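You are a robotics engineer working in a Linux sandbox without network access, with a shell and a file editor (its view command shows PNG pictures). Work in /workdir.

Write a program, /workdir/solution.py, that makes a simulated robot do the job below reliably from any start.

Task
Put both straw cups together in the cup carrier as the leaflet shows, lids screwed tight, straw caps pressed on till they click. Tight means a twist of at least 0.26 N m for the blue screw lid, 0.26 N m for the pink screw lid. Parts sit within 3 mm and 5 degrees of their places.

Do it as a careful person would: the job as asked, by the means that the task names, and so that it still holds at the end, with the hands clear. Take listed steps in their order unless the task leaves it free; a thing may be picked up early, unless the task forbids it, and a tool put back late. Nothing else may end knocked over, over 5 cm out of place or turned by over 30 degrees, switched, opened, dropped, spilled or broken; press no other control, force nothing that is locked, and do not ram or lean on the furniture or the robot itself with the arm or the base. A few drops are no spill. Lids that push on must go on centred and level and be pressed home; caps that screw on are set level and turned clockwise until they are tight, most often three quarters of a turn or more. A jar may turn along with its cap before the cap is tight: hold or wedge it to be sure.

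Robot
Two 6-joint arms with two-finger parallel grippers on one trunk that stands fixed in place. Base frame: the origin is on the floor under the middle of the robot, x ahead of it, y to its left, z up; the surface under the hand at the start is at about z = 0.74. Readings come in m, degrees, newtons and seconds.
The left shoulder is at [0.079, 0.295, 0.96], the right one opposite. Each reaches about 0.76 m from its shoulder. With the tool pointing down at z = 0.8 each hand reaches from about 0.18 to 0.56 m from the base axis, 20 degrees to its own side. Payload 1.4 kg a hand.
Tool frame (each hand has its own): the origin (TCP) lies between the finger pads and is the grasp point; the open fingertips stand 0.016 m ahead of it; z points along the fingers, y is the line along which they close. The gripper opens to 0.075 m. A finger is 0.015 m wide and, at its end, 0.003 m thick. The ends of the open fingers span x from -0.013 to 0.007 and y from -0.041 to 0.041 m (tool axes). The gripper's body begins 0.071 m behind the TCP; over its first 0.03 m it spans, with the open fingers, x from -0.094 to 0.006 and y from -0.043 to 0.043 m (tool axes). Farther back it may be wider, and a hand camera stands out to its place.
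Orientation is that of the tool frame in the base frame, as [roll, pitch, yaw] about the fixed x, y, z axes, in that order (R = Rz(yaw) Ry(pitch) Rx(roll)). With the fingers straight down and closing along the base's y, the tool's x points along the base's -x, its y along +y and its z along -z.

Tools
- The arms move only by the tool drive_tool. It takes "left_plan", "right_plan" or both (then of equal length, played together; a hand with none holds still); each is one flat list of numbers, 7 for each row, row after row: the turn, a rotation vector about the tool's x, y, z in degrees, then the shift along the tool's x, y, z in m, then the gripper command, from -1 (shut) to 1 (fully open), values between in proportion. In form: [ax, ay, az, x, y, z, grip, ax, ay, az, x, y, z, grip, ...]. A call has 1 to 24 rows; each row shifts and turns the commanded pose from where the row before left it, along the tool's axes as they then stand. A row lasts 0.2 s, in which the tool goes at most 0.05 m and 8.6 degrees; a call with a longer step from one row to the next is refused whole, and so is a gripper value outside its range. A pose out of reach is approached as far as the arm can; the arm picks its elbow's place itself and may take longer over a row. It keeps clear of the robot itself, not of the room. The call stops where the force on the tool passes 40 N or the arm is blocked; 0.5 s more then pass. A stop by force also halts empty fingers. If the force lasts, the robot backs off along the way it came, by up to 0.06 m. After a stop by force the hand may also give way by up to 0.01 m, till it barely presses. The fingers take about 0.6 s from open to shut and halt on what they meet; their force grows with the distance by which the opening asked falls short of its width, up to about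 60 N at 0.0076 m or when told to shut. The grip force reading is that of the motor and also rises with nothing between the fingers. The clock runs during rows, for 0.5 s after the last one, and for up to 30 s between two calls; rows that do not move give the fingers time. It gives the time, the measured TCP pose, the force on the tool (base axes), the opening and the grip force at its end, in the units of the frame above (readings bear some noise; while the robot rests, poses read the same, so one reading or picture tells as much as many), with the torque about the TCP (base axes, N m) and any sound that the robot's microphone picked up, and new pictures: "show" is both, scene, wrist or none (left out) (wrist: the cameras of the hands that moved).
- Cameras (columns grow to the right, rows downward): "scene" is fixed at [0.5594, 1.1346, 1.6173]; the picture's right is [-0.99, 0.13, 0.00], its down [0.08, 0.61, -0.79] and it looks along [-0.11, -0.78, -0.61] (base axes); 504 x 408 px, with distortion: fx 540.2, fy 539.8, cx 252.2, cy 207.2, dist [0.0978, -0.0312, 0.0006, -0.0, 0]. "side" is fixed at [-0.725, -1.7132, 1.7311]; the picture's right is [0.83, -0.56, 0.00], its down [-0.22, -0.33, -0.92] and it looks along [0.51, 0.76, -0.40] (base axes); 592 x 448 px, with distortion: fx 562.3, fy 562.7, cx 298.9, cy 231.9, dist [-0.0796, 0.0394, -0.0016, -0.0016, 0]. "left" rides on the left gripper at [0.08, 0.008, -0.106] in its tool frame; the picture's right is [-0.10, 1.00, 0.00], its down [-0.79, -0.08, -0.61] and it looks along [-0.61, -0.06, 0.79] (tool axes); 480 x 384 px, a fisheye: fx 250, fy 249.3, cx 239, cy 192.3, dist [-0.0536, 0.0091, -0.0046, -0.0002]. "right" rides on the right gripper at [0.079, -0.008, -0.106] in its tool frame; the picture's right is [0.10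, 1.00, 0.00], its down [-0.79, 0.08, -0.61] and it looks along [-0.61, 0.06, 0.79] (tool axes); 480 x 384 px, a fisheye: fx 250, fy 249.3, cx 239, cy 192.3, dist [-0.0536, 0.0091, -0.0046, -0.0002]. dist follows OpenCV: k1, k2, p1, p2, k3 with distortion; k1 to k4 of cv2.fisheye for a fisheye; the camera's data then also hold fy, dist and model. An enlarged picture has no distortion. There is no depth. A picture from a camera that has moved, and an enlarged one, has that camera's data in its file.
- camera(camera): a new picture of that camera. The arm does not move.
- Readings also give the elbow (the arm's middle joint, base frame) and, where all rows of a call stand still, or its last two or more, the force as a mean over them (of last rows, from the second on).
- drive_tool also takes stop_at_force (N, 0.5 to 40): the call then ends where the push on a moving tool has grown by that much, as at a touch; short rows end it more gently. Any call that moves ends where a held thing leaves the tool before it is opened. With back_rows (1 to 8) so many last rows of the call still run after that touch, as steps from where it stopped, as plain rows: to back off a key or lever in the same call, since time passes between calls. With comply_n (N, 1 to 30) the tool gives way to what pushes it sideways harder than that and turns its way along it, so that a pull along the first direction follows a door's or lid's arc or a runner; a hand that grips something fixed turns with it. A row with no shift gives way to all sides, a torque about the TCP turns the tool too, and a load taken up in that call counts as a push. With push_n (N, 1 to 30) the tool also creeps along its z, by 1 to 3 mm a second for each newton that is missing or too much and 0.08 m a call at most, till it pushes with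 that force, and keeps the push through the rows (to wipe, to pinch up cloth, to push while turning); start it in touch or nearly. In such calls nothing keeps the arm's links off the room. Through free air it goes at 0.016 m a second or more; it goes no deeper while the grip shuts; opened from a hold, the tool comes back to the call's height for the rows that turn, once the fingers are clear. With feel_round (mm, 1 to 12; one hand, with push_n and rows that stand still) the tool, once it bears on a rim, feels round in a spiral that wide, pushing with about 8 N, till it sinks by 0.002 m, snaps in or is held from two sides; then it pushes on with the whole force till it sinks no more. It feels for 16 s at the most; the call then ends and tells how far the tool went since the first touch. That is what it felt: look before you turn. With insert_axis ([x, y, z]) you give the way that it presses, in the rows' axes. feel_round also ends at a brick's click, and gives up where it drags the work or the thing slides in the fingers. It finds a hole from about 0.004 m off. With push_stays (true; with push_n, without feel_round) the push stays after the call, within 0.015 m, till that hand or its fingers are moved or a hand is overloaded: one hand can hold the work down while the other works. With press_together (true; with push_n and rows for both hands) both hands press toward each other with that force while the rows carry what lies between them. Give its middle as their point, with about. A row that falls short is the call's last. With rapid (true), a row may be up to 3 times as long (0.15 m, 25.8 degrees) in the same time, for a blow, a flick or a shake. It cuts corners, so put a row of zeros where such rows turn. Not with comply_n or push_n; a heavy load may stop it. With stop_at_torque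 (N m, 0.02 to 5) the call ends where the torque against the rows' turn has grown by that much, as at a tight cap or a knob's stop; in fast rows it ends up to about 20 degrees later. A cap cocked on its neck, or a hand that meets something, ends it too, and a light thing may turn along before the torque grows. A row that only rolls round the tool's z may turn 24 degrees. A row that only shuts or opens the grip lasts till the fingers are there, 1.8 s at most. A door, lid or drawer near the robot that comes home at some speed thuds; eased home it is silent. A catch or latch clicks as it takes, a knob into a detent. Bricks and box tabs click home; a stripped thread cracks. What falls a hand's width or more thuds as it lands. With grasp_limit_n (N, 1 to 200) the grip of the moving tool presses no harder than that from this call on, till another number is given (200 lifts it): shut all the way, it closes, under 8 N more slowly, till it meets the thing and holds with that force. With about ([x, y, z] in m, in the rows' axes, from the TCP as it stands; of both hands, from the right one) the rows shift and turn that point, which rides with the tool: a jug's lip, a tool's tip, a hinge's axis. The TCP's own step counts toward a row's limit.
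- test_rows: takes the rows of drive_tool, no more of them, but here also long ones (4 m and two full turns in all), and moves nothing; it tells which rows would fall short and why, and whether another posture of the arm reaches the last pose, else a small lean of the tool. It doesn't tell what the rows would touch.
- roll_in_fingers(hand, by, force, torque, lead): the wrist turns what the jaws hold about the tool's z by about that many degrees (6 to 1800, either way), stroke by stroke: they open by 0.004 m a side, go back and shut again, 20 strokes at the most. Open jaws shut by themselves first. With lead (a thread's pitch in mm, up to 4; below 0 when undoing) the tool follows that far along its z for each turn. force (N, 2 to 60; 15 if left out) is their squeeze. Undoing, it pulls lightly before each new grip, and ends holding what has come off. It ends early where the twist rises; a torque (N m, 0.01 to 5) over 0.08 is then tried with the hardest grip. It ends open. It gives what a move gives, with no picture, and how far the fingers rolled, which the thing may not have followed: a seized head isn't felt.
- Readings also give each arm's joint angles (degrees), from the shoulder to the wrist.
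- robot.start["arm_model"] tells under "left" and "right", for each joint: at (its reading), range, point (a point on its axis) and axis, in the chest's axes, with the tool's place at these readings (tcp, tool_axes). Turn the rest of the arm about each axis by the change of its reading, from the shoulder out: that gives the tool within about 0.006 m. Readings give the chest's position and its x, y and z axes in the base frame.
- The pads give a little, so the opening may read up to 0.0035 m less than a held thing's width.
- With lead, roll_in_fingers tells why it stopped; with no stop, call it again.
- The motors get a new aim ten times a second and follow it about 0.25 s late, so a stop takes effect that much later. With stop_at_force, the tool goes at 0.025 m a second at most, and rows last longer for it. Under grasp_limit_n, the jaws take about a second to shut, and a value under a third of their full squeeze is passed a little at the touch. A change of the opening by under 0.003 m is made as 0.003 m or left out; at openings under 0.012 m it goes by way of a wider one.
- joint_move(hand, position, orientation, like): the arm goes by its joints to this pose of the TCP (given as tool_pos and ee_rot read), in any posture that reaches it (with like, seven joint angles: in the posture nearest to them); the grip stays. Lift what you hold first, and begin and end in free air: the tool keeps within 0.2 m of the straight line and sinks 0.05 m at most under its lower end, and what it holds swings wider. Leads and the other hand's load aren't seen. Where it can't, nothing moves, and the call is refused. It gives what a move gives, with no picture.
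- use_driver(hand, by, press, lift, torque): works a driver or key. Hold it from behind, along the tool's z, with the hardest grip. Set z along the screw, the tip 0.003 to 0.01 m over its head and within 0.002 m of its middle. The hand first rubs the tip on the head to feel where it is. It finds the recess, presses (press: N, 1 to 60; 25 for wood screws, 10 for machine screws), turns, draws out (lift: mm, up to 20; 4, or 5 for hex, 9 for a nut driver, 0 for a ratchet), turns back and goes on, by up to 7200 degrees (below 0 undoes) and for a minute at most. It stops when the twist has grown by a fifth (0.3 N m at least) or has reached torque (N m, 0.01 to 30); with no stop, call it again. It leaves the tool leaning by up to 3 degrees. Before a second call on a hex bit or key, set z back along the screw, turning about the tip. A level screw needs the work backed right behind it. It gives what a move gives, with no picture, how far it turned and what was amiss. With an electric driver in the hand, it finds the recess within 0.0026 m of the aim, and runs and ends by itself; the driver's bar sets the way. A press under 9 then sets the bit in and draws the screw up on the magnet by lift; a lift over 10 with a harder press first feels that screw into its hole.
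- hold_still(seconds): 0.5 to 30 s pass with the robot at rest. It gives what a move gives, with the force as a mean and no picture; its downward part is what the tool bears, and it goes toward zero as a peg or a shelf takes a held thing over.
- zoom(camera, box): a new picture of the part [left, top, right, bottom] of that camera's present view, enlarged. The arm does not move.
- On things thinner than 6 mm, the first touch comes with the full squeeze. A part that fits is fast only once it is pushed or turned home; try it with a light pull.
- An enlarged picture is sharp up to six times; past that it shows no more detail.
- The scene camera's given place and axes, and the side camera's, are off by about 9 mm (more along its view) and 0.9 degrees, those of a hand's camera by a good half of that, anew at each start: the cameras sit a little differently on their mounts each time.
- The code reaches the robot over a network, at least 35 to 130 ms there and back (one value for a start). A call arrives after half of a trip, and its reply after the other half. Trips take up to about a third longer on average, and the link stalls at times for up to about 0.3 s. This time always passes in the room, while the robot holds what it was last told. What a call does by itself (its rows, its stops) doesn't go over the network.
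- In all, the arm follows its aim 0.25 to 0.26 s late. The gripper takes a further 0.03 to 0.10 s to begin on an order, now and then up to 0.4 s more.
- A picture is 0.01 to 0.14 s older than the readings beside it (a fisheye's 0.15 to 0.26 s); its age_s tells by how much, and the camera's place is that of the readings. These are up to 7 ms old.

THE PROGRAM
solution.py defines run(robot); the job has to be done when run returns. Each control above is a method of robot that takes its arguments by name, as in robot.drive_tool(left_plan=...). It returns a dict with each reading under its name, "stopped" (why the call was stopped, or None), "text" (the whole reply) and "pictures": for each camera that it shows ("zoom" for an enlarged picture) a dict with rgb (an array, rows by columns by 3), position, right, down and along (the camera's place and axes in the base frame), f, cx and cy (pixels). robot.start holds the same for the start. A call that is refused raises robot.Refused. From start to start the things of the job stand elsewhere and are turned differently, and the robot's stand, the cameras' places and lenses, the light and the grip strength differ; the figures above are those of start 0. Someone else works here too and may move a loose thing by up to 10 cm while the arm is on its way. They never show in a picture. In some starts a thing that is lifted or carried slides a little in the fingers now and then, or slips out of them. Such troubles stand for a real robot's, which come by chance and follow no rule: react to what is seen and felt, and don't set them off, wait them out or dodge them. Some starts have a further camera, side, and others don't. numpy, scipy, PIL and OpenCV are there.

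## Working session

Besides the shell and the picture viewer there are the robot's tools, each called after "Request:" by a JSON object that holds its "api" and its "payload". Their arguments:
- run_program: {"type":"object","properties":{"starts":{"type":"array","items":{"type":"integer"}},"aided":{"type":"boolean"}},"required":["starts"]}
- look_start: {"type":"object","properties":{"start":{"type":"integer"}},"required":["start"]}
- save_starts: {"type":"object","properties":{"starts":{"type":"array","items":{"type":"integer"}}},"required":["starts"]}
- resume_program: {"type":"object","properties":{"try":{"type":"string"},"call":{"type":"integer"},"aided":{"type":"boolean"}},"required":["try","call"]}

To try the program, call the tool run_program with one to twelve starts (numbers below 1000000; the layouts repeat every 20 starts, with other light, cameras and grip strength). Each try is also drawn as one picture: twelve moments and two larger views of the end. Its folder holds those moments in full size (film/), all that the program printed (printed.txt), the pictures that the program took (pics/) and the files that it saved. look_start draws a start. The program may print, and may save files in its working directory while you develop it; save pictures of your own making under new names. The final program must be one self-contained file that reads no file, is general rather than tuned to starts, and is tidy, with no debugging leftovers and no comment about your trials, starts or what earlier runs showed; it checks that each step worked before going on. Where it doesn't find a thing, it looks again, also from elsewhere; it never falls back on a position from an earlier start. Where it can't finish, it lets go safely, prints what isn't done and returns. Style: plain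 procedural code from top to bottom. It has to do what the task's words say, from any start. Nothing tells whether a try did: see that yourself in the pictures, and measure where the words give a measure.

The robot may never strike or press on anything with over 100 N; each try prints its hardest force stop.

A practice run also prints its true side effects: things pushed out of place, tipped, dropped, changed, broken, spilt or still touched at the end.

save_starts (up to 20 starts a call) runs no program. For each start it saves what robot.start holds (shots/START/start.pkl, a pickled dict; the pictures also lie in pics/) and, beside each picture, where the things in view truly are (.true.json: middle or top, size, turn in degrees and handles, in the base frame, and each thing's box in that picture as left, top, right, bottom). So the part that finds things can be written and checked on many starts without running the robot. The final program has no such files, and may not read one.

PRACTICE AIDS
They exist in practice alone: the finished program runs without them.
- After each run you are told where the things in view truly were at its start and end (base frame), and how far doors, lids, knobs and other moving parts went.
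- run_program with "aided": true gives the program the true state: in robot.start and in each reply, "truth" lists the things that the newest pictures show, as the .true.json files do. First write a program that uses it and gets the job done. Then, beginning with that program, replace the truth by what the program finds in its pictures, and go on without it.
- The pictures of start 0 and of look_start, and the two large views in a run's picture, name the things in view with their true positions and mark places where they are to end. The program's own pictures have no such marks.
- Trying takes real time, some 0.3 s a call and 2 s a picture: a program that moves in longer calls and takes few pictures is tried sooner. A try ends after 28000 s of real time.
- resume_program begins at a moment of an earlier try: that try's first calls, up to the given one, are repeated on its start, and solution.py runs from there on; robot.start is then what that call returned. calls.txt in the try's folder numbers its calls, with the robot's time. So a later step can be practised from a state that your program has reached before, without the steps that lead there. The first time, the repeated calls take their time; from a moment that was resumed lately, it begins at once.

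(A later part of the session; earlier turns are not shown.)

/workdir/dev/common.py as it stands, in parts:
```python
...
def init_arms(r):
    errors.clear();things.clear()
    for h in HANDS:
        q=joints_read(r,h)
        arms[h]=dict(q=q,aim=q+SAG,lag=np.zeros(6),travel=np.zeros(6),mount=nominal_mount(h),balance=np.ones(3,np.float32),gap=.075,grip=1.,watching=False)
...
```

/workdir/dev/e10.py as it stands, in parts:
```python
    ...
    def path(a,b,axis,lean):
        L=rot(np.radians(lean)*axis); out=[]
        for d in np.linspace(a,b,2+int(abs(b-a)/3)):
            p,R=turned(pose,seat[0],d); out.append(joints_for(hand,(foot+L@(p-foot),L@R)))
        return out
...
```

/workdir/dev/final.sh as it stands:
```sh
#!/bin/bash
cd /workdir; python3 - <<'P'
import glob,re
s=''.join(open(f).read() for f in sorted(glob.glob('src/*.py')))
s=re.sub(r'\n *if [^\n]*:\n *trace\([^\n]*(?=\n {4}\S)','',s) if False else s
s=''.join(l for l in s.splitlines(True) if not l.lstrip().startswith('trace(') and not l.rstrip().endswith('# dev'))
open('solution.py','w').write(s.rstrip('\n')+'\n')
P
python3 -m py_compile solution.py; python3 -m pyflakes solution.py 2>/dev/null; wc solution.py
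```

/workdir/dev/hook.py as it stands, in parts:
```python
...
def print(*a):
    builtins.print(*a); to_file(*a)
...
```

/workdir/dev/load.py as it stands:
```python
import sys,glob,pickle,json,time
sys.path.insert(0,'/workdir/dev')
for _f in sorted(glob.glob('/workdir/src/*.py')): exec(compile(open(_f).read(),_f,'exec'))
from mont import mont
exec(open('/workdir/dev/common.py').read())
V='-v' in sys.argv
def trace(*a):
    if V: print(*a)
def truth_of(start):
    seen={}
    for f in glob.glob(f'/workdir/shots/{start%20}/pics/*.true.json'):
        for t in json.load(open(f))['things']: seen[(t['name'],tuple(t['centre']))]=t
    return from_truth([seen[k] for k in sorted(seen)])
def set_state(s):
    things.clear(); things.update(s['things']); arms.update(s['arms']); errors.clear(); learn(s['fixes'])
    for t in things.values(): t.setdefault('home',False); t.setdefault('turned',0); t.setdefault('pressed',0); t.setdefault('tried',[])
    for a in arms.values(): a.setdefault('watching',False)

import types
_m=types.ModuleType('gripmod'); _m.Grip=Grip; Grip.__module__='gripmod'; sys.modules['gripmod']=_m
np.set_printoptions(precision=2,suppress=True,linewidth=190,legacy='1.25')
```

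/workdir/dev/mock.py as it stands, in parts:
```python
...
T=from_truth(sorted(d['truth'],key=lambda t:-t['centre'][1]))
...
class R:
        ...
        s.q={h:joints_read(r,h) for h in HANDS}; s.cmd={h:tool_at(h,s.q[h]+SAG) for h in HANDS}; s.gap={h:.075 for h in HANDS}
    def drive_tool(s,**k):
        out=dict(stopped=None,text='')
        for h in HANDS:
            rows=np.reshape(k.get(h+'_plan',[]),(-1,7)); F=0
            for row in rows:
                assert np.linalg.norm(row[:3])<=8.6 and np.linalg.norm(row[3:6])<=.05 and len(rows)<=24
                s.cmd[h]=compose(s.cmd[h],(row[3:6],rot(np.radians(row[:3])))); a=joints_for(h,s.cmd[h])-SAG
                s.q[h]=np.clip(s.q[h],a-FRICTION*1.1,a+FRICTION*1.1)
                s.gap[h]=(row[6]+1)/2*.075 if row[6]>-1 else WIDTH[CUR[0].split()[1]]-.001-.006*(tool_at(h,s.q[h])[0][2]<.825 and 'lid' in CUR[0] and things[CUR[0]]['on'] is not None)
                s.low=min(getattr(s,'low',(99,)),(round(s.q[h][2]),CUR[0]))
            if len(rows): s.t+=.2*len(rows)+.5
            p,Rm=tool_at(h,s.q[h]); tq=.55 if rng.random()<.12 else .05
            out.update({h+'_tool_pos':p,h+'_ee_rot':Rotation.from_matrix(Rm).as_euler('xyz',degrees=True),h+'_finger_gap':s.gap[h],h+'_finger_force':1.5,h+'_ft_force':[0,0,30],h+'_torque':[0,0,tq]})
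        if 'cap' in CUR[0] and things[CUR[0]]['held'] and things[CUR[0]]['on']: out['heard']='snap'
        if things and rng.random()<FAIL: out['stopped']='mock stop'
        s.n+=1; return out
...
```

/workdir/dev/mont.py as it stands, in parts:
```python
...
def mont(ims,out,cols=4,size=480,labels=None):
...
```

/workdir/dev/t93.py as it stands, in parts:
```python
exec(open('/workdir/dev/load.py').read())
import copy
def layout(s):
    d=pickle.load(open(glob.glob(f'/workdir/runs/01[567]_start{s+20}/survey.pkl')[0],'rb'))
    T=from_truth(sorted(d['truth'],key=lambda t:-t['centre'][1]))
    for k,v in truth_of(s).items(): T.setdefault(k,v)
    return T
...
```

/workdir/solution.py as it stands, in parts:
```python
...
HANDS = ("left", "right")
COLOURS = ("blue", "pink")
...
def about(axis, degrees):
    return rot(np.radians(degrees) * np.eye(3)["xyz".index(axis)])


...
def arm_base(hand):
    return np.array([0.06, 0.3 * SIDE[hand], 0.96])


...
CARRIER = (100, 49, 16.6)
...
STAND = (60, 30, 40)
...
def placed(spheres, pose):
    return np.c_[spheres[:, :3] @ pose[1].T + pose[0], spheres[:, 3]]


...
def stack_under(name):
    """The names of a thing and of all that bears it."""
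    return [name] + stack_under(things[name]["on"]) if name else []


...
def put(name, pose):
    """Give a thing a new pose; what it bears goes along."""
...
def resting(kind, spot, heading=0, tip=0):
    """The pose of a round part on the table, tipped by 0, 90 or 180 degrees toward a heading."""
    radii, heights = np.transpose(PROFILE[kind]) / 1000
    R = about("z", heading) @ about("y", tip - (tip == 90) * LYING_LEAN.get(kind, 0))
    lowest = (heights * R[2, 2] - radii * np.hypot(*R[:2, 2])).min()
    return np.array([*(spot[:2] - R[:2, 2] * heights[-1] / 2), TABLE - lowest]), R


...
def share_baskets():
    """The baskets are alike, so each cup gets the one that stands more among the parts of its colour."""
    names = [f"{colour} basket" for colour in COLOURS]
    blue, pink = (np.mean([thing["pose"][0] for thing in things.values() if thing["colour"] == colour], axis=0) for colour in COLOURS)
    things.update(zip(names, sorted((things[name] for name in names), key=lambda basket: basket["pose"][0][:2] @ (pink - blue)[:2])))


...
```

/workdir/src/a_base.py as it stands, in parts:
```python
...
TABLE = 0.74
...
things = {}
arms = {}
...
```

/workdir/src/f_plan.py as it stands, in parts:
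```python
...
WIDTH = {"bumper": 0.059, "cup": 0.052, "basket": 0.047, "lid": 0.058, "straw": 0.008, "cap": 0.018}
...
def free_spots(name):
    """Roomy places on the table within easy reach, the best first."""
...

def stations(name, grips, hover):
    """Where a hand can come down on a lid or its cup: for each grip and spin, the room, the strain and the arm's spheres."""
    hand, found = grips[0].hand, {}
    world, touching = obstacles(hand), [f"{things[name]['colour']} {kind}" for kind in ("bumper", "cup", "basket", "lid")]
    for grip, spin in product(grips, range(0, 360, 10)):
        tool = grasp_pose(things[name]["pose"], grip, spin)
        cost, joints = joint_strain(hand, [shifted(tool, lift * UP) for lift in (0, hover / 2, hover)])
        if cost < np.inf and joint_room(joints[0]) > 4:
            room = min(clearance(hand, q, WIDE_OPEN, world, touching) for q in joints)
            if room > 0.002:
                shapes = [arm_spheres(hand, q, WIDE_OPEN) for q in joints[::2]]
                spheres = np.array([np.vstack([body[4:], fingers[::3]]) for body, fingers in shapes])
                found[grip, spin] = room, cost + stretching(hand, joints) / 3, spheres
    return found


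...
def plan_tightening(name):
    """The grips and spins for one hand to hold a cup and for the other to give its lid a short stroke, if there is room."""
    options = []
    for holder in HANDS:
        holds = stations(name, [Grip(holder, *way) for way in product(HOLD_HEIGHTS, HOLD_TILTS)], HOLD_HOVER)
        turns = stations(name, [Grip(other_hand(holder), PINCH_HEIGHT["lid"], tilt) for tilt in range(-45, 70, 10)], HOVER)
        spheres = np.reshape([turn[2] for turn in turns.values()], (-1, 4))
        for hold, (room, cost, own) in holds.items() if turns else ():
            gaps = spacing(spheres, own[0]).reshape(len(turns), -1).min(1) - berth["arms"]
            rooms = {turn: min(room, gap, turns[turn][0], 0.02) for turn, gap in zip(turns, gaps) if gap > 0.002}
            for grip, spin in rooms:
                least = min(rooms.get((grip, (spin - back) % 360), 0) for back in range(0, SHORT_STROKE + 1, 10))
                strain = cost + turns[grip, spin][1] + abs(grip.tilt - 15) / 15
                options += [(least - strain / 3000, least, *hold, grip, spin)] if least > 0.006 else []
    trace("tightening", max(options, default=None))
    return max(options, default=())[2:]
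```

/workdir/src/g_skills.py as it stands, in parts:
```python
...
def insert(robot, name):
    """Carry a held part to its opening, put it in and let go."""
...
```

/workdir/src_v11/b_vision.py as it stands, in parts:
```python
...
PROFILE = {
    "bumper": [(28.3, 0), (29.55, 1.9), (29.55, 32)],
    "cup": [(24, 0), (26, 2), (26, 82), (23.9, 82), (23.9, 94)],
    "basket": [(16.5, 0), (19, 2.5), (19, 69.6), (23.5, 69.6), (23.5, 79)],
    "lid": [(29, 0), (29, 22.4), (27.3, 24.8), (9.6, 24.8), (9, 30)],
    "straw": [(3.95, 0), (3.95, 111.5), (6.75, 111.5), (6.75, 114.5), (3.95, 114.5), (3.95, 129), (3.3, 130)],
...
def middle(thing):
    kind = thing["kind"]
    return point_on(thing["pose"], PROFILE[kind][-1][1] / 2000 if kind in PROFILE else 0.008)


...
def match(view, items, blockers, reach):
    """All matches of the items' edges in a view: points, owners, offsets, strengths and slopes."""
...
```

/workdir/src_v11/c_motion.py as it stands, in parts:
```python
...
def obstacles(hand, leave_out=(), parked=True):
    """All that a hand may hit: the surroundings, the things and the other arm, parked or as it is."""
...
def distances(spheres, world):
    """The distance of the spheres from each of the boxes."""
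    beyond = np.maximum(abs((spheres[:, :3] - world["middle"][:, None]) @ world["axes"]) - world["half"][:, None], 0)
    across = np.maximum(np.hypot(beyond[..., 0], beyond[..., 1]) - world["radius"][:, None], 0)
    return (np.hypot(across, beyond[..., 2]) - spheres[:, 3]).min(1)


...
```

```bash
cd /workdir; export OMP_NUM_THREADS=1 OPENBLAS_NUM_THREADS=1; cp -r src src_v12; cat > dev/t94.py <<'EOF'
exec(open('/workdir/dev/t93.py').read().split("if __name__")[0])
init_arms(pickle.load(open('/workdir/shots/0/start.pkl','rb')))
allL=[]
for s in range(20):
    things.clear(); things.update(layout(s)); allL.append(copy.deepcopy(things))
    gaps=[]
    for n,t in things.items():
        if t['kind'] in PROFILE and not t['on']:
            w=obstacles('left',[n]); d=distances(np.array([[*middle(t)[:2],TABLE+.008,{'cap':.012}.get(t['kind'],WIDTH[t['kind']]/2)]]),w); gaps.append((round(d.min()*1000),n,w['names'][d.argmin()]))
    c=things['carrier']['pose']; st=things.get('stand')
    P=np.array([middle(t)[:2] for t in things.values() if t['kind'] in PROFILE])
    print(s,c[0][:2],round(np.degrees(np.arctan2(c[1][1,0],c[1][0,0]))),st and st['pose'][0][:2],st and round(np.degrees(np.arctan2(st['pose'][1][1,0],st['pose'][1][0,0]))),things['leaflet']['pose'][0][:2] if 'leaflet' in things else None,P.min(0),P.max(0),sorted(gaps)[:2])
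pickle.dump(allL,open('/tmp/allL.pkl','wb'))
EOF
python3 dev/t94.py
```

```text
0 [ 0.38 -0.09] 172 [ 0.6  -0.01] -80 [ 0.66 -0.01] [ 0.31 -0.39] [0.6  0.44] [(41, 'blue cup', 'blue bumper'), (42, 'blue bumper', 'blue cup')]
1 [0.41 0.04] -17 [ 0.6 -0. ] -81 [ 0.71 -0.01] [ 0.29 -0.32] [0.63 0.44] [(52, 'blue lid', 'stand'), (55, 'blue basket', 'blue lid')]
2 [ 0.42 -0.11] -2 [ 0.61 -0.14] -87 [ 0.68 -0.08] [ 0.26 -0.36] [0.67 0.25] [(31, 'pink bumper', 'pink cap'), (32, 'pink cap', 'pink bumper')]
3 [0.54 0.11] 81 [ 0.56 -0.08] -87 [ 0.66 -0.14] [ 0.28 -0.51] [0.7  0.35] [(27, 'blue basket', 'carrier'), (57, 'blue lid', 'blue basket')]
4 [ 0.31 -0.12] -76 [ 0.45 -0.12] -114 [ 0.66 -0.13] [ 0.33 -0.53] [0.56 0.33] [(36, 'blue basket', 'blue cap'), (40, 'blue cap', 'blue basket')]
5 [ 0.45 -0.14] -90 [ 0.56 -0.21] -77 [ 0.65 -0.02] [ 0.24 -0.47] [0.72 0.22] [(36, 'pink basket', 'pink lid'), (38, 'blue bumper', 'carrier')]
6 [ 0.32 -0.14] -121 [ 0.53 -0.13] -90 [ 0.69 -0.12] [ 0.3  -0.49] [0.61 0.14] [(34, 'pink basket', 'stand'), (35, 'blue bumper', 'blue lid')]
7 [ 0.36 -0.06] -90 [0.53 0.02] -96 [ 0.68 -0.07] [ 0.24 -0.51] [0.62 0.32] [(34, 'blue cap', 'stand'), (54, 'blue bumper', '')]
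8 [0.35 0.  ] 11 [0.57 0.04] -88 [0.69 0.04] [ 0.32 -0.33] [0.6  0.43] [(26, 'blue cap', 'blue lid'), (28, 'blue lid', 'blue cap')]
9 [ 0.4 -0.1] 24 [ 0.61 -0.06] -96 [ 0.68 -0.06] [ 0.25 -0.49] [0.66 0.25] [(34, 'pink cup', 'stand'), (35, 'blue basket', 'stand')]
10 [0.45 0.11] -96 [0.58 0.01] -104 [0.68 0.13] [ 0.31 -0.17] [0.68 0.48] [(41, 'pink lid', 'leaflet'), (43, 'blue basket', 'blue lid')]
11 [0.45 0.01] -4 [ 0.66 -0.06] -104 None [ 0.39 -0.33] [0.71 0.28] [(27, 'blue cup', 'blue cap'), (29, 'blue cap', 'blue cup')]
12 [ 0.34 -0.16] -85 [ 0.5  -0.13] -70 [ 0.68 -0.12] [ 0.28 -0.46] [0.64 0.27] [(30, 'blue cap', 'stand'), (35, 'pink cup', 'pink lid')]
13 [ 0.45 -0.1 ] -41 [ 0.64 -0.01] -115 [ 0.74 -0.09] [ 0.32 -0.54] [0.69 0.27] [(26, 'blue cup', 'leaflet'), (41, 'pink cap', 'pink cup')]
14 [ 0.45 -0.11] -84 [ 0.58 -0.14] -95 [ 0.67 -0.1 ] [ 0.29 -0.55] [0.62 0.26] [(35, 'blue cap', 'stand'), (52, 'blue bumper', 'carrier')]
15 [0.4  0.12] 118 [0.56 0.01] -119 [0.74 0.02] [ 0.38 -0.28] [0.68 0.51] [(27, 'blue cup', 'carrier'), (37, 'pink basket', 'leaflet')]
16 [ 0.45 -0.04] -90 [ 0.57 -0.1 ] -83 [ 0.68 -0.06] [ 0.29 -0.41] [0.58 0.33] [(29, 'blue cup', 'carrier'), (29, 'pink lid', 'blue cap')]
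17 [ 0.39 -0.02] -38 [ 0.59 -0.1 ] -76 [ 0.69 -0.03] [ 0.37 -0.47] [0.69 0.38] [(28, 'pink basket', 'pink cup'), (32, 'pink cup', 'pink basket')]
18 [ 0.45 -0.01] -94 [ 0.58 -0.13] -104 [ 0.68 -0.08] [ 0.32 -0.44] [0.59 0.28] [(33, 'blue cup', 'carrier'), (55, 'pink bumper', 'carrier')]
19 [ 0.45 -0.04] -90 [ 0.56 -0.05] -93 [0.64 0.05] [ 0.25 -0.45] [0.63 0.29] [(21, 'blue basket', 'stand'), (27, 'blue lid', 'carrier')]
```

```bash
cd /workdir; export OMP_NUM_THREADS=1 OPENBLAS_NUM_THREADS=1; cat > dev/e22.py <<'EOF'
import os,copy
def random_layout(seed):
    g=np.random.default_rng(seed); allL=pickle.load(open('/tmp/allL.pkl','rb'))
    init_arms(r)
    def free(name,gap):
        t=things[name]; w=obstacles('left',[n for n in things if name in stack_under(n)])
        if t['kind'] in PROFILE: pts=np.array([[*middle(t)[:2],TABLE+z,{'cap':.012}.get(t['kind'],WIDTH[t['kind']]/2)] for z in (.008,.03)])
        else:
            h=np.array(CARRIER[:2] if name=='carrier' else STAND[:2])/1000
            pts=placed(np.array([(a*h[0],b*h[1],.008,0) for a in np.linspace(-1,1,7) for b in np.linspace(-1,1,5)]),t['pose'])
        return distances(pts,w).min()>gap and pts[:,0].min()>.225
    while True:
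        L=copy.deepcopy(allL[g.choice([i for i in range(20) if i!=11])]); things.clear(); sg=g.choice([1,-1]); dy=g.uniform(-.04,.04)
        for n in ('leaflet','stand','blue straw','pink straw','carrier'): things[n]=L[n]
        for n in ('leaflet','stand','carrier'):
            p,Rm=things[n]['pose']; yaw=np.degrees(np.arctan2(Rm[1,0],Rm[0,0]))
            if n=='leaflet': put(n,(p*[1,sg,1]+[0,dy,0],Rm)); continue
            yaw=(yaw if sg>0 else 180-yaw)+g.uniform(-15,15)+180*g.integers(2)
            put(n,(p*[1,sg,1]+[*g.uniform(-.025,.025,2),0]+[0,dy,0],about('z',yaw)))
        if not(free('carrier',.02) and free('stand',.01)): continue
        mid=things['leaflet']['pose'][0][1]; ok=True
        for n in [f'{c} {k}' for c in COLOURS for k in PROFILE if k!='straw']:
            things[n]=L[n]; k=L[n]['kind']
            for _ in range(200):
                M=allL[g.choice([i for i in range(20) if i!=11])]; o=M[f"{n.split()[0]} {g.choice(['bumper','cup','lid','cap'])}"]
                xy=middle(o)[:2]-[0,M['leaflet']['pose'][0][1]]; xy=xy*[1,sg]+[0,mid]+g.uniform(-.04,.04,2)
                things[n]['pose']=resting(k,xy,g.uniform(0,360),90*(k=='cap'))
                if free(n,.025) and abs(xy[1])<.56 and min(np.hypot(*(xy-arm_base(h)[:2])) for h in HANDS)<.675: break
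            else: ok=False
        if ok: break
    share_baskets(); T.clear(); T.update(things); things.clear()
random_layout(int(os.environ['SEED']))
def trace(*a):
    if V: print('     ',*a)
EOF
cat > dev/mockrand.sh <<'EOF'
#!/bin/bash
cd /workdir; export OMP_NUM_THREADS=1 OPENBLAS_NUM_THREADS=1
one(){ echo "S$1 $(SEED=$1 python3 dev/mock.py 0 -x dev/e22.py 2>&1 | grep -v " True " | sed 's/ *stand by//' | uniq | tr '\n' ' ' | cut -c1-330)"; }
export -f one; seq $1 $2 | xargs -P2 -I{} bash -c 'one {}'
EOF
chmod +x dev/mockrand.sh; dev/mockrand.sh 1 2; dev/final.sh; grep -n "trace\|DEV\|pickle" solution.py; (nohup dev/mockrand.sh 3 170 > /tmp/rand1.txt 2>&1 &)
```

```text
S1 Both cups are together. T 686 elbow (48, 'pink basket') cpu 34 
S2 Both cups are together. T 672 elbow (46, 'blue cap') cpu 34 
  2358  14603 113217 solution.py
```

Request:
{"api": "run_program", "payload": {"starts": [113,114,115,117]}}

```text
start 113: the program ran to its end; ended at 978 s after 852 calls; force stops 0; side effects: none; picture: runs/040_start113/film.png
truly, at the start (base frame, m): cup carrier middle [0.448, -0.098, 0.748], turned -41.0 degrees; blue bumper middle [0.582, 0.268, 0.756], turned -3.0 degrees; blue cup middle [0.686, 0.111, 0.787], turned 25.0 degrees; fruit basket middle [0.316, 0.049, 0.779], turned -77.0 degrees; blue straw middle [0.652, 0.017, 0.81], turned -25.0 degrees; pink bumper middle [0.421, -0.267, 0.756], turned 88.0 degrees; pink cup middle [0.513, -0.35, 0.787], turned -69.0 degrees; fruit basket middle [0.611, -0.309, 0.779], turned -38.0 degrees; pink straw middle [0.627, -0.037, 0.81], turned -25.0 degrees; blue screw lid middle [0.395, 0.225, 0.755], turned -172.0 degrees; blue straw cap middle [0.533, 0.039, 0.749], turned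 -148.0 degrees; pink screw lid middle [0.538, -0.536, 0.755], turned -172.0 degrees; pink straw cap middle [0.548, -0.421, 0.749], turned 47.0 degrees
truly, at the end (base frame, m): cup carrier middle [0.448, -0.099, 0.748], turned -42.0 degrees; blue bumper middle [0.411, -0.063, 0.761], turned -52.0 degrees; blue cup middle [0.412, -0.063, 0.796], turned -99.0 degrees; fruit basket middle [0.411, -0.063, 0.812], turned 128.0 degrees; blue straw middle [0.412, -0.064, 0.842], turned -31.0 degrees; pink bumper middle [0.489, -0.129, 0.761], turned 89.0 degrees; pink cup middle [0.488, -0.13, 0.796], turned -180.0 degrees; fruit basket middle [0.488, -0.13, 0.812], turned -147.0 degrees; pink straw middle [0.488, -0.129, 0.842], turned -31.0 degrees; blue screw lid middle [0.412, -0.063, 0.846], turned -65.0 degrees; blue straw cap middle [0.412, -0.064, 0.903], turned 129.0 degrees; pink screw lid middle [0.488, -0.13, 0.846], turned 11.0 degrees; pink straw cap middle [0.488, -0.129, 0.903], turned -167.0 degrees
Both cups are together.

start 114: the program ran to its end; ended at 942 s after 794 calls; force stops 0; side effects: none; picture: runs/040_start114/film.png
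truly, at the start (base frame, m): cup carrier middle [0.451, -0.108, 0.748], turned -84.0 degrees; blue bumper middle [0.363, 0.063, 0.756], turned 48.0 degrees; blue cup middle [0.483, 0.255, 0.787], turned -166.0 degrees; fruit basket middle [0.53, 0.096, 0.779], turned -73.0 degrees; blue straw middle [0.585, -0.114, 0.81], turned -5.0 degrees; pink bumper middle [0.442, -0.326, 0.756], turned -7.0 degrees; pink cup middle [0.608, -0.469, 0.787], turned 125.0 degrees; fruit basket middle [0.433, -0.449, 0.779], turned 18.0 degrees; pink straw middle [0.58, -0.174, 0.81], turned -5.0 degrees; blue screw lid middle [0.287, -0.117, 0.755], turned -73.0 degrees; blue straw cap middle [0.621, -0.04, 0.749], turned -157.0 degrees; pink screw lid middle [0.549, -0.293, 0.755], turned 32.0 degrees; pink straw cap middle [0.462, -0.551, 0.749], turned -175.0 degrees
truly, at the end (base frame, m): cup carrier middle [0.406, -0.017, 0.748], turned -83.0 degrees; blue bumper middle [0.402, 0.033, 0.761], turned 29.0 degrees; blue cup middle [0.402, 0.034, 0.796], turned 25.0 degrees; fruit basket middle [0.402, 0.033, 0.812], turned 143.0 degrees; blue straw middle [0.402, 0.033, 0.842], turned 34.0 degrees; pink bumper middle [0.415, -0.068, 0.761], turned 11.0 degrees; pink cup middle [0.416, -0.068, 0.796], turned 45.0 degrees; fruit basket middle [0.416, -0.068, 0.812], turned -48.0 degrees; pink straw middle [0.415, -0.068, 0.842], turned 6.0 degrees; blue screw lid middle [0.402, 0.034, 0.846], turned 81.0 degrees; blue straw cap middle [0.401, 0.034, 0.903], turned 137.0 degrees; pink screw lid middle [0.416, -0.068, 0.846], turned -160.0 degrees; pink straw cap middle [0.415, -0.068, 0.903], turned -108.0 degrees
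blue bumper: its place is not where it was
Both cups are together.

start 115: the program ran to its end; ended at 984 s after 812 calls; force stops 0; side effects: none; picture: runs/040_start115/film.png
truly, at the start (base frame, m): cup carrier middle [0.401, 0.116, 0.748], turned 118.0 degrees; blue bumper middle [0.442, 0.39, 0.756], turned 2.0 degrees; blue cup middle [0.391, 0.28, 0.787], turned 92.0 degrees; fruit basket middle [0.671, 0.123, 0.779], turned 171.0 degrees; blue straw middle [0.578, 0.034, 0.81], turned -29.0 degrees; pink bumper middle [0.38, -0.115, 0.756], turned 108.0 degrees; pink cup middle [0.506, -0.191, 0.787], turned -113.0 degrees; fruit basket middle [0.683, 0.035, 0.779], turned 153.0 degrees; pink straw middle [0.55, -0.019, 0.81], turned -29.0 degrees; blue screw lid middle [0.537, 0.282, 0.755], turned -66.0 degrees; blue straw cap middle [0.595, 0.505, 0.749], turned -130.0 degrees; pink screw lid middle [0.66, -0.129, 0.755], turned 69.0 degrees; pink straw cap middle [0.509, -0.279, 0.749], turned 122.0 degrees; straw stand middle [0.564, 0.008, 0.76], turned -119.0 degrees
truly, at the end (base frame, m): cup carrier middle [0.403, 0.118, 0.748], turned 117.0 degrees; blue bumper middle [0.423, 0.071, 0.761], turned -57.0 degrees; blue cup middle [0.423, 0.071, 0.796], turned -63.0 degrees; fruit basket middle [0.423, 0.07, 0.812], turned 27.0 degrees; blue straw middle [0.424, 0.07, 0.842], turned -34.0 degrees; pink bumper middle [0.376, 0.161, 0.761], turned 105.0 degrees; pink cup middle [0.375, 0.162, 0.796], turned 160.0 degrees; fruit basket middle [0.376, 0.162, 0.812], turned 38.0 degrees; pink straw middle [0.375, 0.161, 0.842], turned -43.0 degrees; blue screw lid middle [0.423, 0.071, 0.846], turned 41.0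 degrees; blue straw cap middle [0.424, 0.07, 0.903], turned 166.0 degrees; pink screw lid middle [0.375, 0.162, 0.846], turned -109.0 degrees; pink straw cap middle [0.375, 0.161, 0.903], turned -121.0 degrees
pink basket: the fingers missed it
Both cups are together.

start 117: the program ran to its end; ended at 887 s after 743 calls; force stops 0; side effects: none; picture: runs/040_start117/film.png
truly, at the start (base frame, m): cup carrier middle [0.391, -0.022, 0.748], turned -38.0 degrees; blue bumper middle [0.606, 0.084, 0.756], turned 77.0 degrees; blue cup middle [0.367, 0.38, 0.787], turned -1.0 degrees; fruit basket middle [0.453, 0.263, 0.779], turned 139.0 degrees; blue straw middle [0.58, -0.066, 0.81], turned 14.0 degrees; pink bumper middle [0.453, -0.466, 0.756], turned 65.0 degrees; pink cup middle [0.409, -0.319, 0.787], turned -85.0 degrees; fruit basket middle [0.486, -0.312, 0.779], turned -37.0 degrees; pink straw middle [0.595, -0.124, 0.81], turned 14.0 degrees; blue screw lid middle [0.372, 0.144, 0.755], turned -65.0 degrees; blue straw cap middle [0.534, 0.248, 0.749], turned -159.0 degrees; pink screw lid middle [0.685, -0.341, 0.755], turned 82.0 degrees; pink straw cap middle [0.432, -0.191, 0.749], turned -48.0 degrees; straw stand middle [0.587, -0.095, 0.76], turned -76.0 degrees
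truly, at the end (base frame, m): cup carrier middle [0.391, -0.022, 0.748], turned -38.0 degrees; blue bumper middle [0.353, 0.011, 0.761], turned 45.0 degrees; blue cup middle [0.353, 0.011, 0.796], turned 174.0 degrees; fruit basket middle [0.353, 0.011, 0.812], turned -42.0 degrees; blue straw middle [0.354, 0.011, 0.842], turned 29.0 degrees; pink bumper middle [0.436, -0.051, 0.761], turned 114.0 degrees; pink cup middle [0.436, -0.052, 0.796], turned -179.0 degrees; fruit basket middle [0.436, -0.051, 0.812], turned -128.0 degrees; pink straw middle [0.435, -0.052, 0.842], turned 27.0 degrees; blue screw lid middle [0.353, 0.011, 0.846], turned 74.0 degrees; blue straw cap middle [0.354, 0.011, 0.903], turned 120.0 degrees; pink screw lid middle [0.436, -0.052, 0.846], turned -108.0 degrees; pink straw cap middle [0.436, -0.052, 0.903], turned 78.0 degrees
blue basket: it is not where it was
Both cups are together.
```

```bash
cd /workdir; cp solution.py final_v12.py; wc -l /tmp/rand1.txt; grep -v "^S[0-9]* Both cups" /tmp/rand1.txt | cut -c1-330; pgrep -f mock.py | wc -l; grep -n -i "fingers missed" -B1 -A1 runs/040_start115/printed.txt
```

```text
132 /tmp/rand1.txt
S53 pink lid: there is no room for both hands pink lid False 461s 285 143 Not done: pink lid, pink straw, pink cap T 612 elbow (45, 'pink basket') cpu 51 
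S60 pink lid: there is no room for both hands pink lid False 616s 392 152 Not done: pink lid, pink straw, pink cap T 763 elbow (42, 'blue lid') cpu 42 
2
1:pink basket: the fingers missed it
2-Both cups are together.
```

View /workdir/runs/040_start115/film.png

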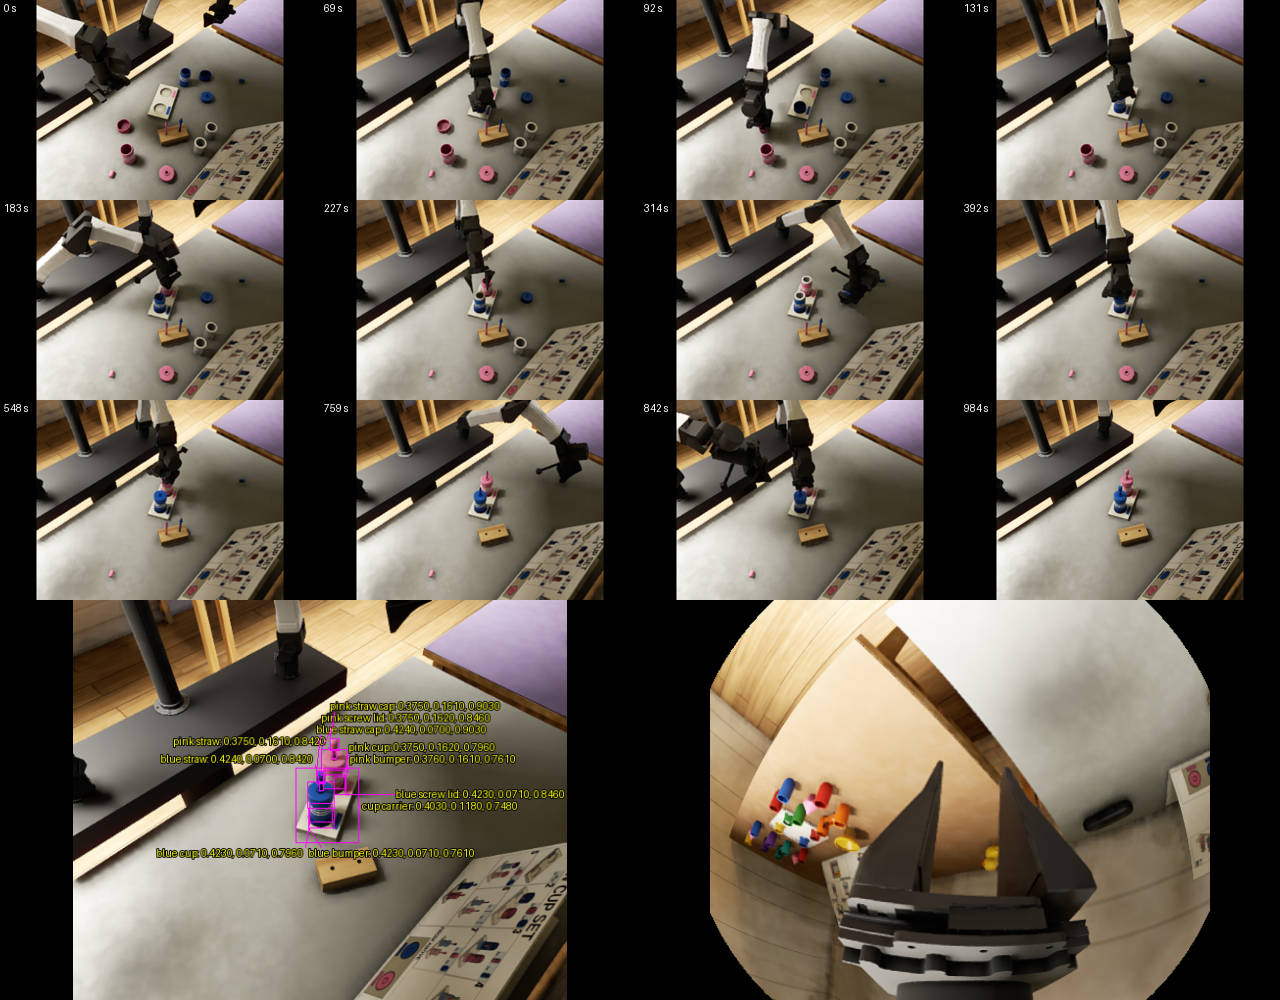

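```bash
cd /workdir; export OMP_NUM_THREADS=1 OPENBLAS_NUM_THREADS=1; awk '$2>228 && $2<275' runs/040_start115/calls.txt | tr '\n' ';' | sed 's/drive_tool/d/g' | cut -c1-1500; echo; ls runs/040_start115/pics | head -3; ls runs/040_start115/pics | wc -l; cat dev/mont.py | head -20; for s in 53 60; do SEED=$s python3 dev/mock.py 0 -x dev/e22.py -v 2>&1 | grep -E "tightening|plan |lid (True|False)|no room" | cut -c1-200 | sed -n 7,24p; done
```

```text
180 232.6 s d;181 238.1 s d;182 239.0 s d;183 239.1 s camera;184 239.2 s zoom;185 241.3 s d;186 243.2 s d;187 243.3 s camera;188 244.6 s d;189 245.8 s d;190 246.9 s d;191 248.2 s d;192 252.6 s d;193 255.1 s d;194 258.6 s d;195 263.7 s d;196 267.6 s d;197 267.8 s camera;198 267.9 s zoom;199 273.2 s d;200 273.4 s camera;201 273.5 s zoom;

000_left.json
000_left.png
000_right.json
790
import cv2,sys,numpy as np
def mont(ims,out,cols=4,size=480,labels=None):
    cs=[]
    for i,im in enumerate(ims):
        s=size/max(im.shape[:2]); im=cv2.resize(im,None,fx=s,fy=s,interpolation=cv2.INTER_AREA if s<1 else cv2.INTER_CUBIC)
        c=np.zeros((size,size,3),np.uint8); c[:im.shape[0],:im.shape[1]]=im[:size,:size]
        if labels: cv2.putText(c,str(labels[i]),(3,14),0,.5,(0,255,255),1)
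        cs.append(c)
    while len(cs)%cols: cs.append(cs[0]*0)
    cv2.imwrite(out,np.vstack([np.hstack(cs[i:i+cols]) for i in range(0,len(cs),cols)]))
if __name__=='__main__':
    fs=sys.argv[4:]
    mont([cv2.imread(f) for f in fs],sys.argv[1],int(sys.argv[2]),int(sys.argv[3]),[f.split('/')[-1] for f in fs])
      plan blue lid 2.5 Grip(hand='left', height=0.012, tilt=10, skew=0, short=0) -30 None
      STATE blue lid False
      STATE blue lid False
      tightening (0.018937712125384868, 0.02, Grip(hand='left', height=-0.039, tilt=-52, skew=0, short=0), 70, Grip(hand='right', height=0.012, tilt=45, skew=0, short=0), 60)
      STATE blue lid False
      STATE blue lid True
blue lid True 337s 210 115
      plan pink lid 2.5 Grip(hand='left', height=0.012, tilt=15, skew=0, short=0) -60 None
      STATE pink lid False
      STATE pink lid False
      tightening None
      plan blue cup 28.2 Grip(hand='left', height=0.066, tilt=10, skew=0, short=0) -15 None
      STATE pink lid False
      tightening None
pink lid: there is no room for both hands
      tightening None
pink lid: there is no room for both hands
      tightening None
      plan blue lid 2.9 Grip(hand='left', height=0.012, tilt=25, skew=0, short=0) -60 None
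      STATE blue lid False
      STATE blue lid False
      tightening (0.016595086152271447, 0.018727694373481922, Grip(hand='left', height=-0.031, tilt=-60, skew=0, short=0), 90, Grip(hand='right', height=0.012, tilt=55, skew=0, short=0), 70)
      STATE blue lid False
      STATE blue lid True
blue lid True 438s 275 120
      plan pink lid 4.0 Grip(hand='right', height=0.012, tilt=40, skew=0, short=0) -15 None
      STATE pink lid False
      STATE pink lid False
      tightening None
      plan blue cup 29.6 Grip(hand='left', height=0.066, tilt=25, skew=0, short=0) -15 None
      STATE pink lid False
      tightening None
pink lid: there is no room for both hands
      tightening None
pink lid: there is no room for both hands
      tightening None
```

```bash
cd /workdir; export OMP_NUM_THREADS=1 OPENBLAS_NUM_THREADS=1; ls runs/040_start115/pics/*.png | sed 's/.*\///' | awk -F_ '$1>=66 && $1<=100' | tr '\n' ' '; cat >> dev/e22.py <<'EOF'
if '-p' in sys.argv:
    for n,t in T.items():
        if t['kind'] in('carrier','stand','leaflet'): print(n,t['pose'][0][:2],round(np.degrees(np.arctan2(t['pose'][1][1,0],t['pose'][1][0,0]))))
    _pt=plan_tightening
    def plan_tightening(name):
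        p=_pt(name); print(name,things[name]['pose'][0],bool(p))
        if not p:
            pickle.dump((things,arms,name),open(f'/tmp/nt_{os.environ["SEED"]}_{int(things["blue cup"]["home"])}.pkl','wb'))
            if not things['blue cup']['home']: sys.exit()
        return p
EOF
for s in 53 60; do SEED=$s python3 dev/mock.py 0 -x dev/e22.py -p 2>&1 | grep -v " True [0-9]*s" | cut -c1-200; done
```

```text
069_left.png 070_zoom.png 073_left.png 074_zoom.png 081_left.png 082_zoom.png 085_left.png 086_zoom.png 091_left.png 092_zoom.png 095_left.png 096_zoom.png 098_left.png leaflet [0.74 0.04] -89
stand [0.54 0.03] 56
carrier [0.41 0.16] -52
blue lid [0.38 0.2  0.83] True
pink lid [0.44 0.12 0.83] False
pink lid [0.44 0.12 0.83] False
leaflet [ 0.66 -0.17] -91
stand [ 0.58 -0.12] 80
carrier [0.56 0.07] -85
blue lid [0.56 0.12 0.83] True
pink lid [0.57 0.02 0.83] False
pink lid [0.57 0.02 0.83] False
```

```bash
cd /workdir; export OMP_NUM_THREADS=1 OPENBLAS_NUM_THREADS=1; cat > dev/t95.py <<'EOF'
exec(open('/workdir/dev/load.py').read())
src=open('/workdir/src/f_plan.py').read()
src=src[src.index('def stations'):].replace('room > 0.002','room > -0.02').replace('gap > 0.002','gap > -0.02').replace('least > 0.006','least > -0.02').replace('% 360), 0) for back','% 360), -1) for back')
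exec(src)
V=True
for f in sorted(glob.glob('/tmp/nt_*.pkl')):
    t,a,name=pickle.load(open(f,'rb')); things.clear(); things.update(t); arms.update(a); print(f,things['blue cup']['pose'][0]); plan_tightening(name)
    if '_1' in f[-7:]:
        old=things['pink cup']['pose']; things['pink cup']['on']=None
        for spot in free_spots('pink cup')[:5]:
            put('pink cup',resting('cup',spot)); print(spot,end=' '); plan_tightening(name)
EOF
python3 dev/t95.py | sed 's/, skew=0, short=0//g'; python3 dev/mont.py v/s.jpg 4 400 $(for n in 183_left 184_zoom 187_left 197_left 198_zoom 200_left 201_zoom; do echo runs/040_start115/pics/$n.png; done) 2>&1 | tail -1;  ls runs/040_start115/pics/18[0-9]*.png runs/040_start115/pics/19*.png
```

```text
/tmp/nt_53_0.pkl [ 0.37 -0.05  0.74]
tightening (0.0004801994415866537, 0.0029525171722284676, Grip(hand='left', height=-0.017, tilt=-38), 60, Grip(hand='right', height=0.012, tilt=65), 40)
/tmp/nt_53_1.pkl [0.38 0.2  0.75]
tightening (0.0024018608814133273, 0.005486722247426924, Grip(hand='left', height=-0.017, tilt=-75), 220, Grip(hand='right', height=0.012, tilt=55), 110)
[ 0.37 -0.05] tightening (0.0187785337022363, 0.02, Grip(hand='right', height=-0.039, tilt=-52), 300, Grip(hand='left', height=0.012, tilt=45), 310)
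[0.3  0.03] tightening (0.018702642887707784, 0.02, Grip(hand='right', height=-0.039, tilt=-52), 310, Grip(hand='left', height=0.012, tilt=45), 300)
[ 0.42 -0.12] tightening (0.01880824478708926, 0.02, Grip(hand='right', height=-0.039, tilt=-52), 290, Grip(hand='left', height=0.012, tilt=45), 310)
[ 0.32 -0.12] tightening (0.018982479617213676, 0.02, Grip(hand='right', height=-0.039, tilt=-52), 310, Grip(hand='left', height=0.012, tilt=45), 300)
[ 0.47 -0.2 ] tightening (0.01864817906317834, 0.02, Grip(hand='right', height=-0.039, tilt=-45), 280, Grip(hand='left', height=0.012, tilt=55), 300)
/tmp/nt_60_0.pkl [0.4  0.03 0.74]
tightening (-0.015615931176031399, -0.011862799069088315, Grip(hand='left', height=-0.039, tilt=-52), 210, Grip(hand='right', height=0.012, tilt=65), 340)
/tmp/nt_60_1.pkl [0.56 0.12 0.75]
tightening (-0.015615931176031399, -0.011862799069088315, Grip(hand='left', height=-0.039, tilt=-52), 210, Grip(hand='right', height=0.012, tilt=65), 340)
[0.4 0. ] tightening (0.018605028366273573, 0.02, Grip(hand='right', height=-0.039, tilt=-52), 290, Grip(hand='left', height=0.012, tilt=45), 310)
[0.4 0.1] tightening (0.018749612247198393, 0.02, Grip(hand='left', height=-0.039, tilt=-52), 70, Grip(hand='right', height=0.012, tilt=45), 60)
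[ 0.4 -0.1] tightening (0.018866193228781407, 0.02, Grip(hand='right', height=-0.039, tilt=-52), 300, Grip(hand='left', height=0.012, tilt=45), 310)
[0.32 0.05] tightening (0.018849127222955644, 0.02, Grip(hand='left', height=-0.039, tilt=-52), 50, Grip(hand='right', height=0.012, tilt=45), 60)
[ 0.32 -0.05] tightening (0.0188542390400863, 0.02, Grip(hand='right', height=-0.039, tilt=-52), 310, Grip(hand='left', height=0.012, tilt=45), 310)
AttributeError: 'NoneType' object has no attribute 'shape'
runs/040_start115/pics/182_left.png
runs/040_start115/pics/183_zoom.png
runs/040_start115/pics/185_left.png
runs/040_start115/pics/186_zoom.png
runs/040_start115/pics/192_left.png
runs/040_start115/pics/193_zoom.png
runs/040_start115/pics/195_left.png
runs/040_start115/pics/196_zoom.png
runs/040_start115/pics/198_left.png
runs/040_start115/pics/199_zoom.png
```

```bash
cd /workdir; ls runs/040_start115/pics/*.png | sed 's/.*\///' | awk -F_ '$1>=160 && $1<=225' | tr '\n' ' '; echo; awk '$1>=172 && $1<=225' runs/040_start115/calls.txt | tr '\n' ';' | sed 's/drive_tool/d/g; s/ s / /g' | cut -c1-1500; echo; wc -l /tmp/rand1.txt; grep -v "^S[0-9]* Both cups" /tmp/rand1.txt | cut -c1-200
```

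```text
160_zoom.png 162_right.png 163_zoom.png 168_right.png 169_zoom.png 173_left.png 174_zoom.png 176_left.png 182_left.png 183_zoom.png 185_left.png 186_zoom.png 192_left.png 193_zoom.png 195_left.png 196_zoom.png 198_left.png 199_zoom.png 203_left.png 204_zoom.png 210_right.png 211_zoom.png 214_right.png 
172 220.7 d;173 220.8 camera;174 220.9 zoom;175 223.4 d;176 225.1 d;177 226.7 d;178 226.9 camera;179 227.0 zoom;180 232.6 d;181 238.1 d;182 239.0 d;183 239.1 camera;184 239.2 zoom;185 241.3 d;186 243.2 d;187 243.3 camera;188 244.6 d;189 245.8 d;190 246.9 d;191 248.2 d;192 252.6 d;193 255.1 d;194 258.6 d;195 263.7 d;196 267.6 d;197 267.8 camera;198 267.9 zoom;199 273.2 d;200 273.4 camera;201 273.5 zoom;202 280.1 d;203 280.3 camera;204 280.4 zoom;205 282.2 d;206 282.4 camera;207 283.6 d;208 286.2 d;209 287.9 d;210 288.0 camera;211 288.2 zoom;212 291.8 d;213 291.9 camera;214 292.0 zoom;215 293.4 d;216 294.5 d;217 295.5 d;218 295.6 camera;219 295.8 zoom;220 297.8 d;221 298.0 camera;222 298.1 zoom;223 299.9 d;224 300.1 camera;225 300.2 zoom;

158 /tmp/rand1.txt
S53 pink lid: there is no room for both hands pink lid False 461s 285 143 Not done: pink lid, pink straw, pink cap T 612 elbow (45, 'pink basket') cpu 51 
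S60 pink lid: there is no room for both hands pink lid False 616s 392 152 Not done: pink lid, pink straw, pink cap T 763 elbow (42, 'blue lid') cpu 42 
```

```bash
cd /workdir; cat runs/040_start115/pics/173_left.json | head -c 400; echo; python3 - <<'EOF'
import glob,re,cv2,sys
sys.path.insert(0,'/workdir/dev')
from mont import mont
calls=[l.split() for l in open('/workdir/runs/040_start115/calls.txt') if re.match(r'\d+ ',l)]
cams=[c for c in calls if c[-1] in('camera','zoom')]
pics=[f for f in sorted(glob.glob('/workdir/runs/040_start115/pics/*.png')) if '/000_' not in f]
print(len(cams),len(pics))
sel=[(c,p) for c,p in zip(cams,pics) if 183<=int(c[0])<=206]
print([(c[0],p[-13:]) for c,p in sel])
mont([cv2.imread(p) for c,p in sel][:8],'/workdir/v/s.jpg',4,400,[c[0] for c,p in sel][:8])
EOF
```

```text
{"position": [0.5407, 0.1654, 0.8822], "right": [0.3604, 0.9303, 0.0693], "down": [0.067, -0.0999, 0.9928], "along": [0.9304, -0.353, -0.0983], "f": 250.0, "cx": 239.0, "cy": 192.3, "fy": 249.3, "dist": [-0.0536, 0.0091, -0.0046, -0.0002], "model": "fisheye", "age_s": 0.215}
391 391
[('183', '210_right.png'), ('184', '/211_zoom.png'), ('187', '214_right.png'), ('197', '/226_left.png'), ('198', '/227_zoom.png'), ('200', '/229_left.png'), ('201', '/230_zoom.png'), ('203', '/232_left.png'), ('204', '/233_zoom.png'), ('206', '/236_left.png')]
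```

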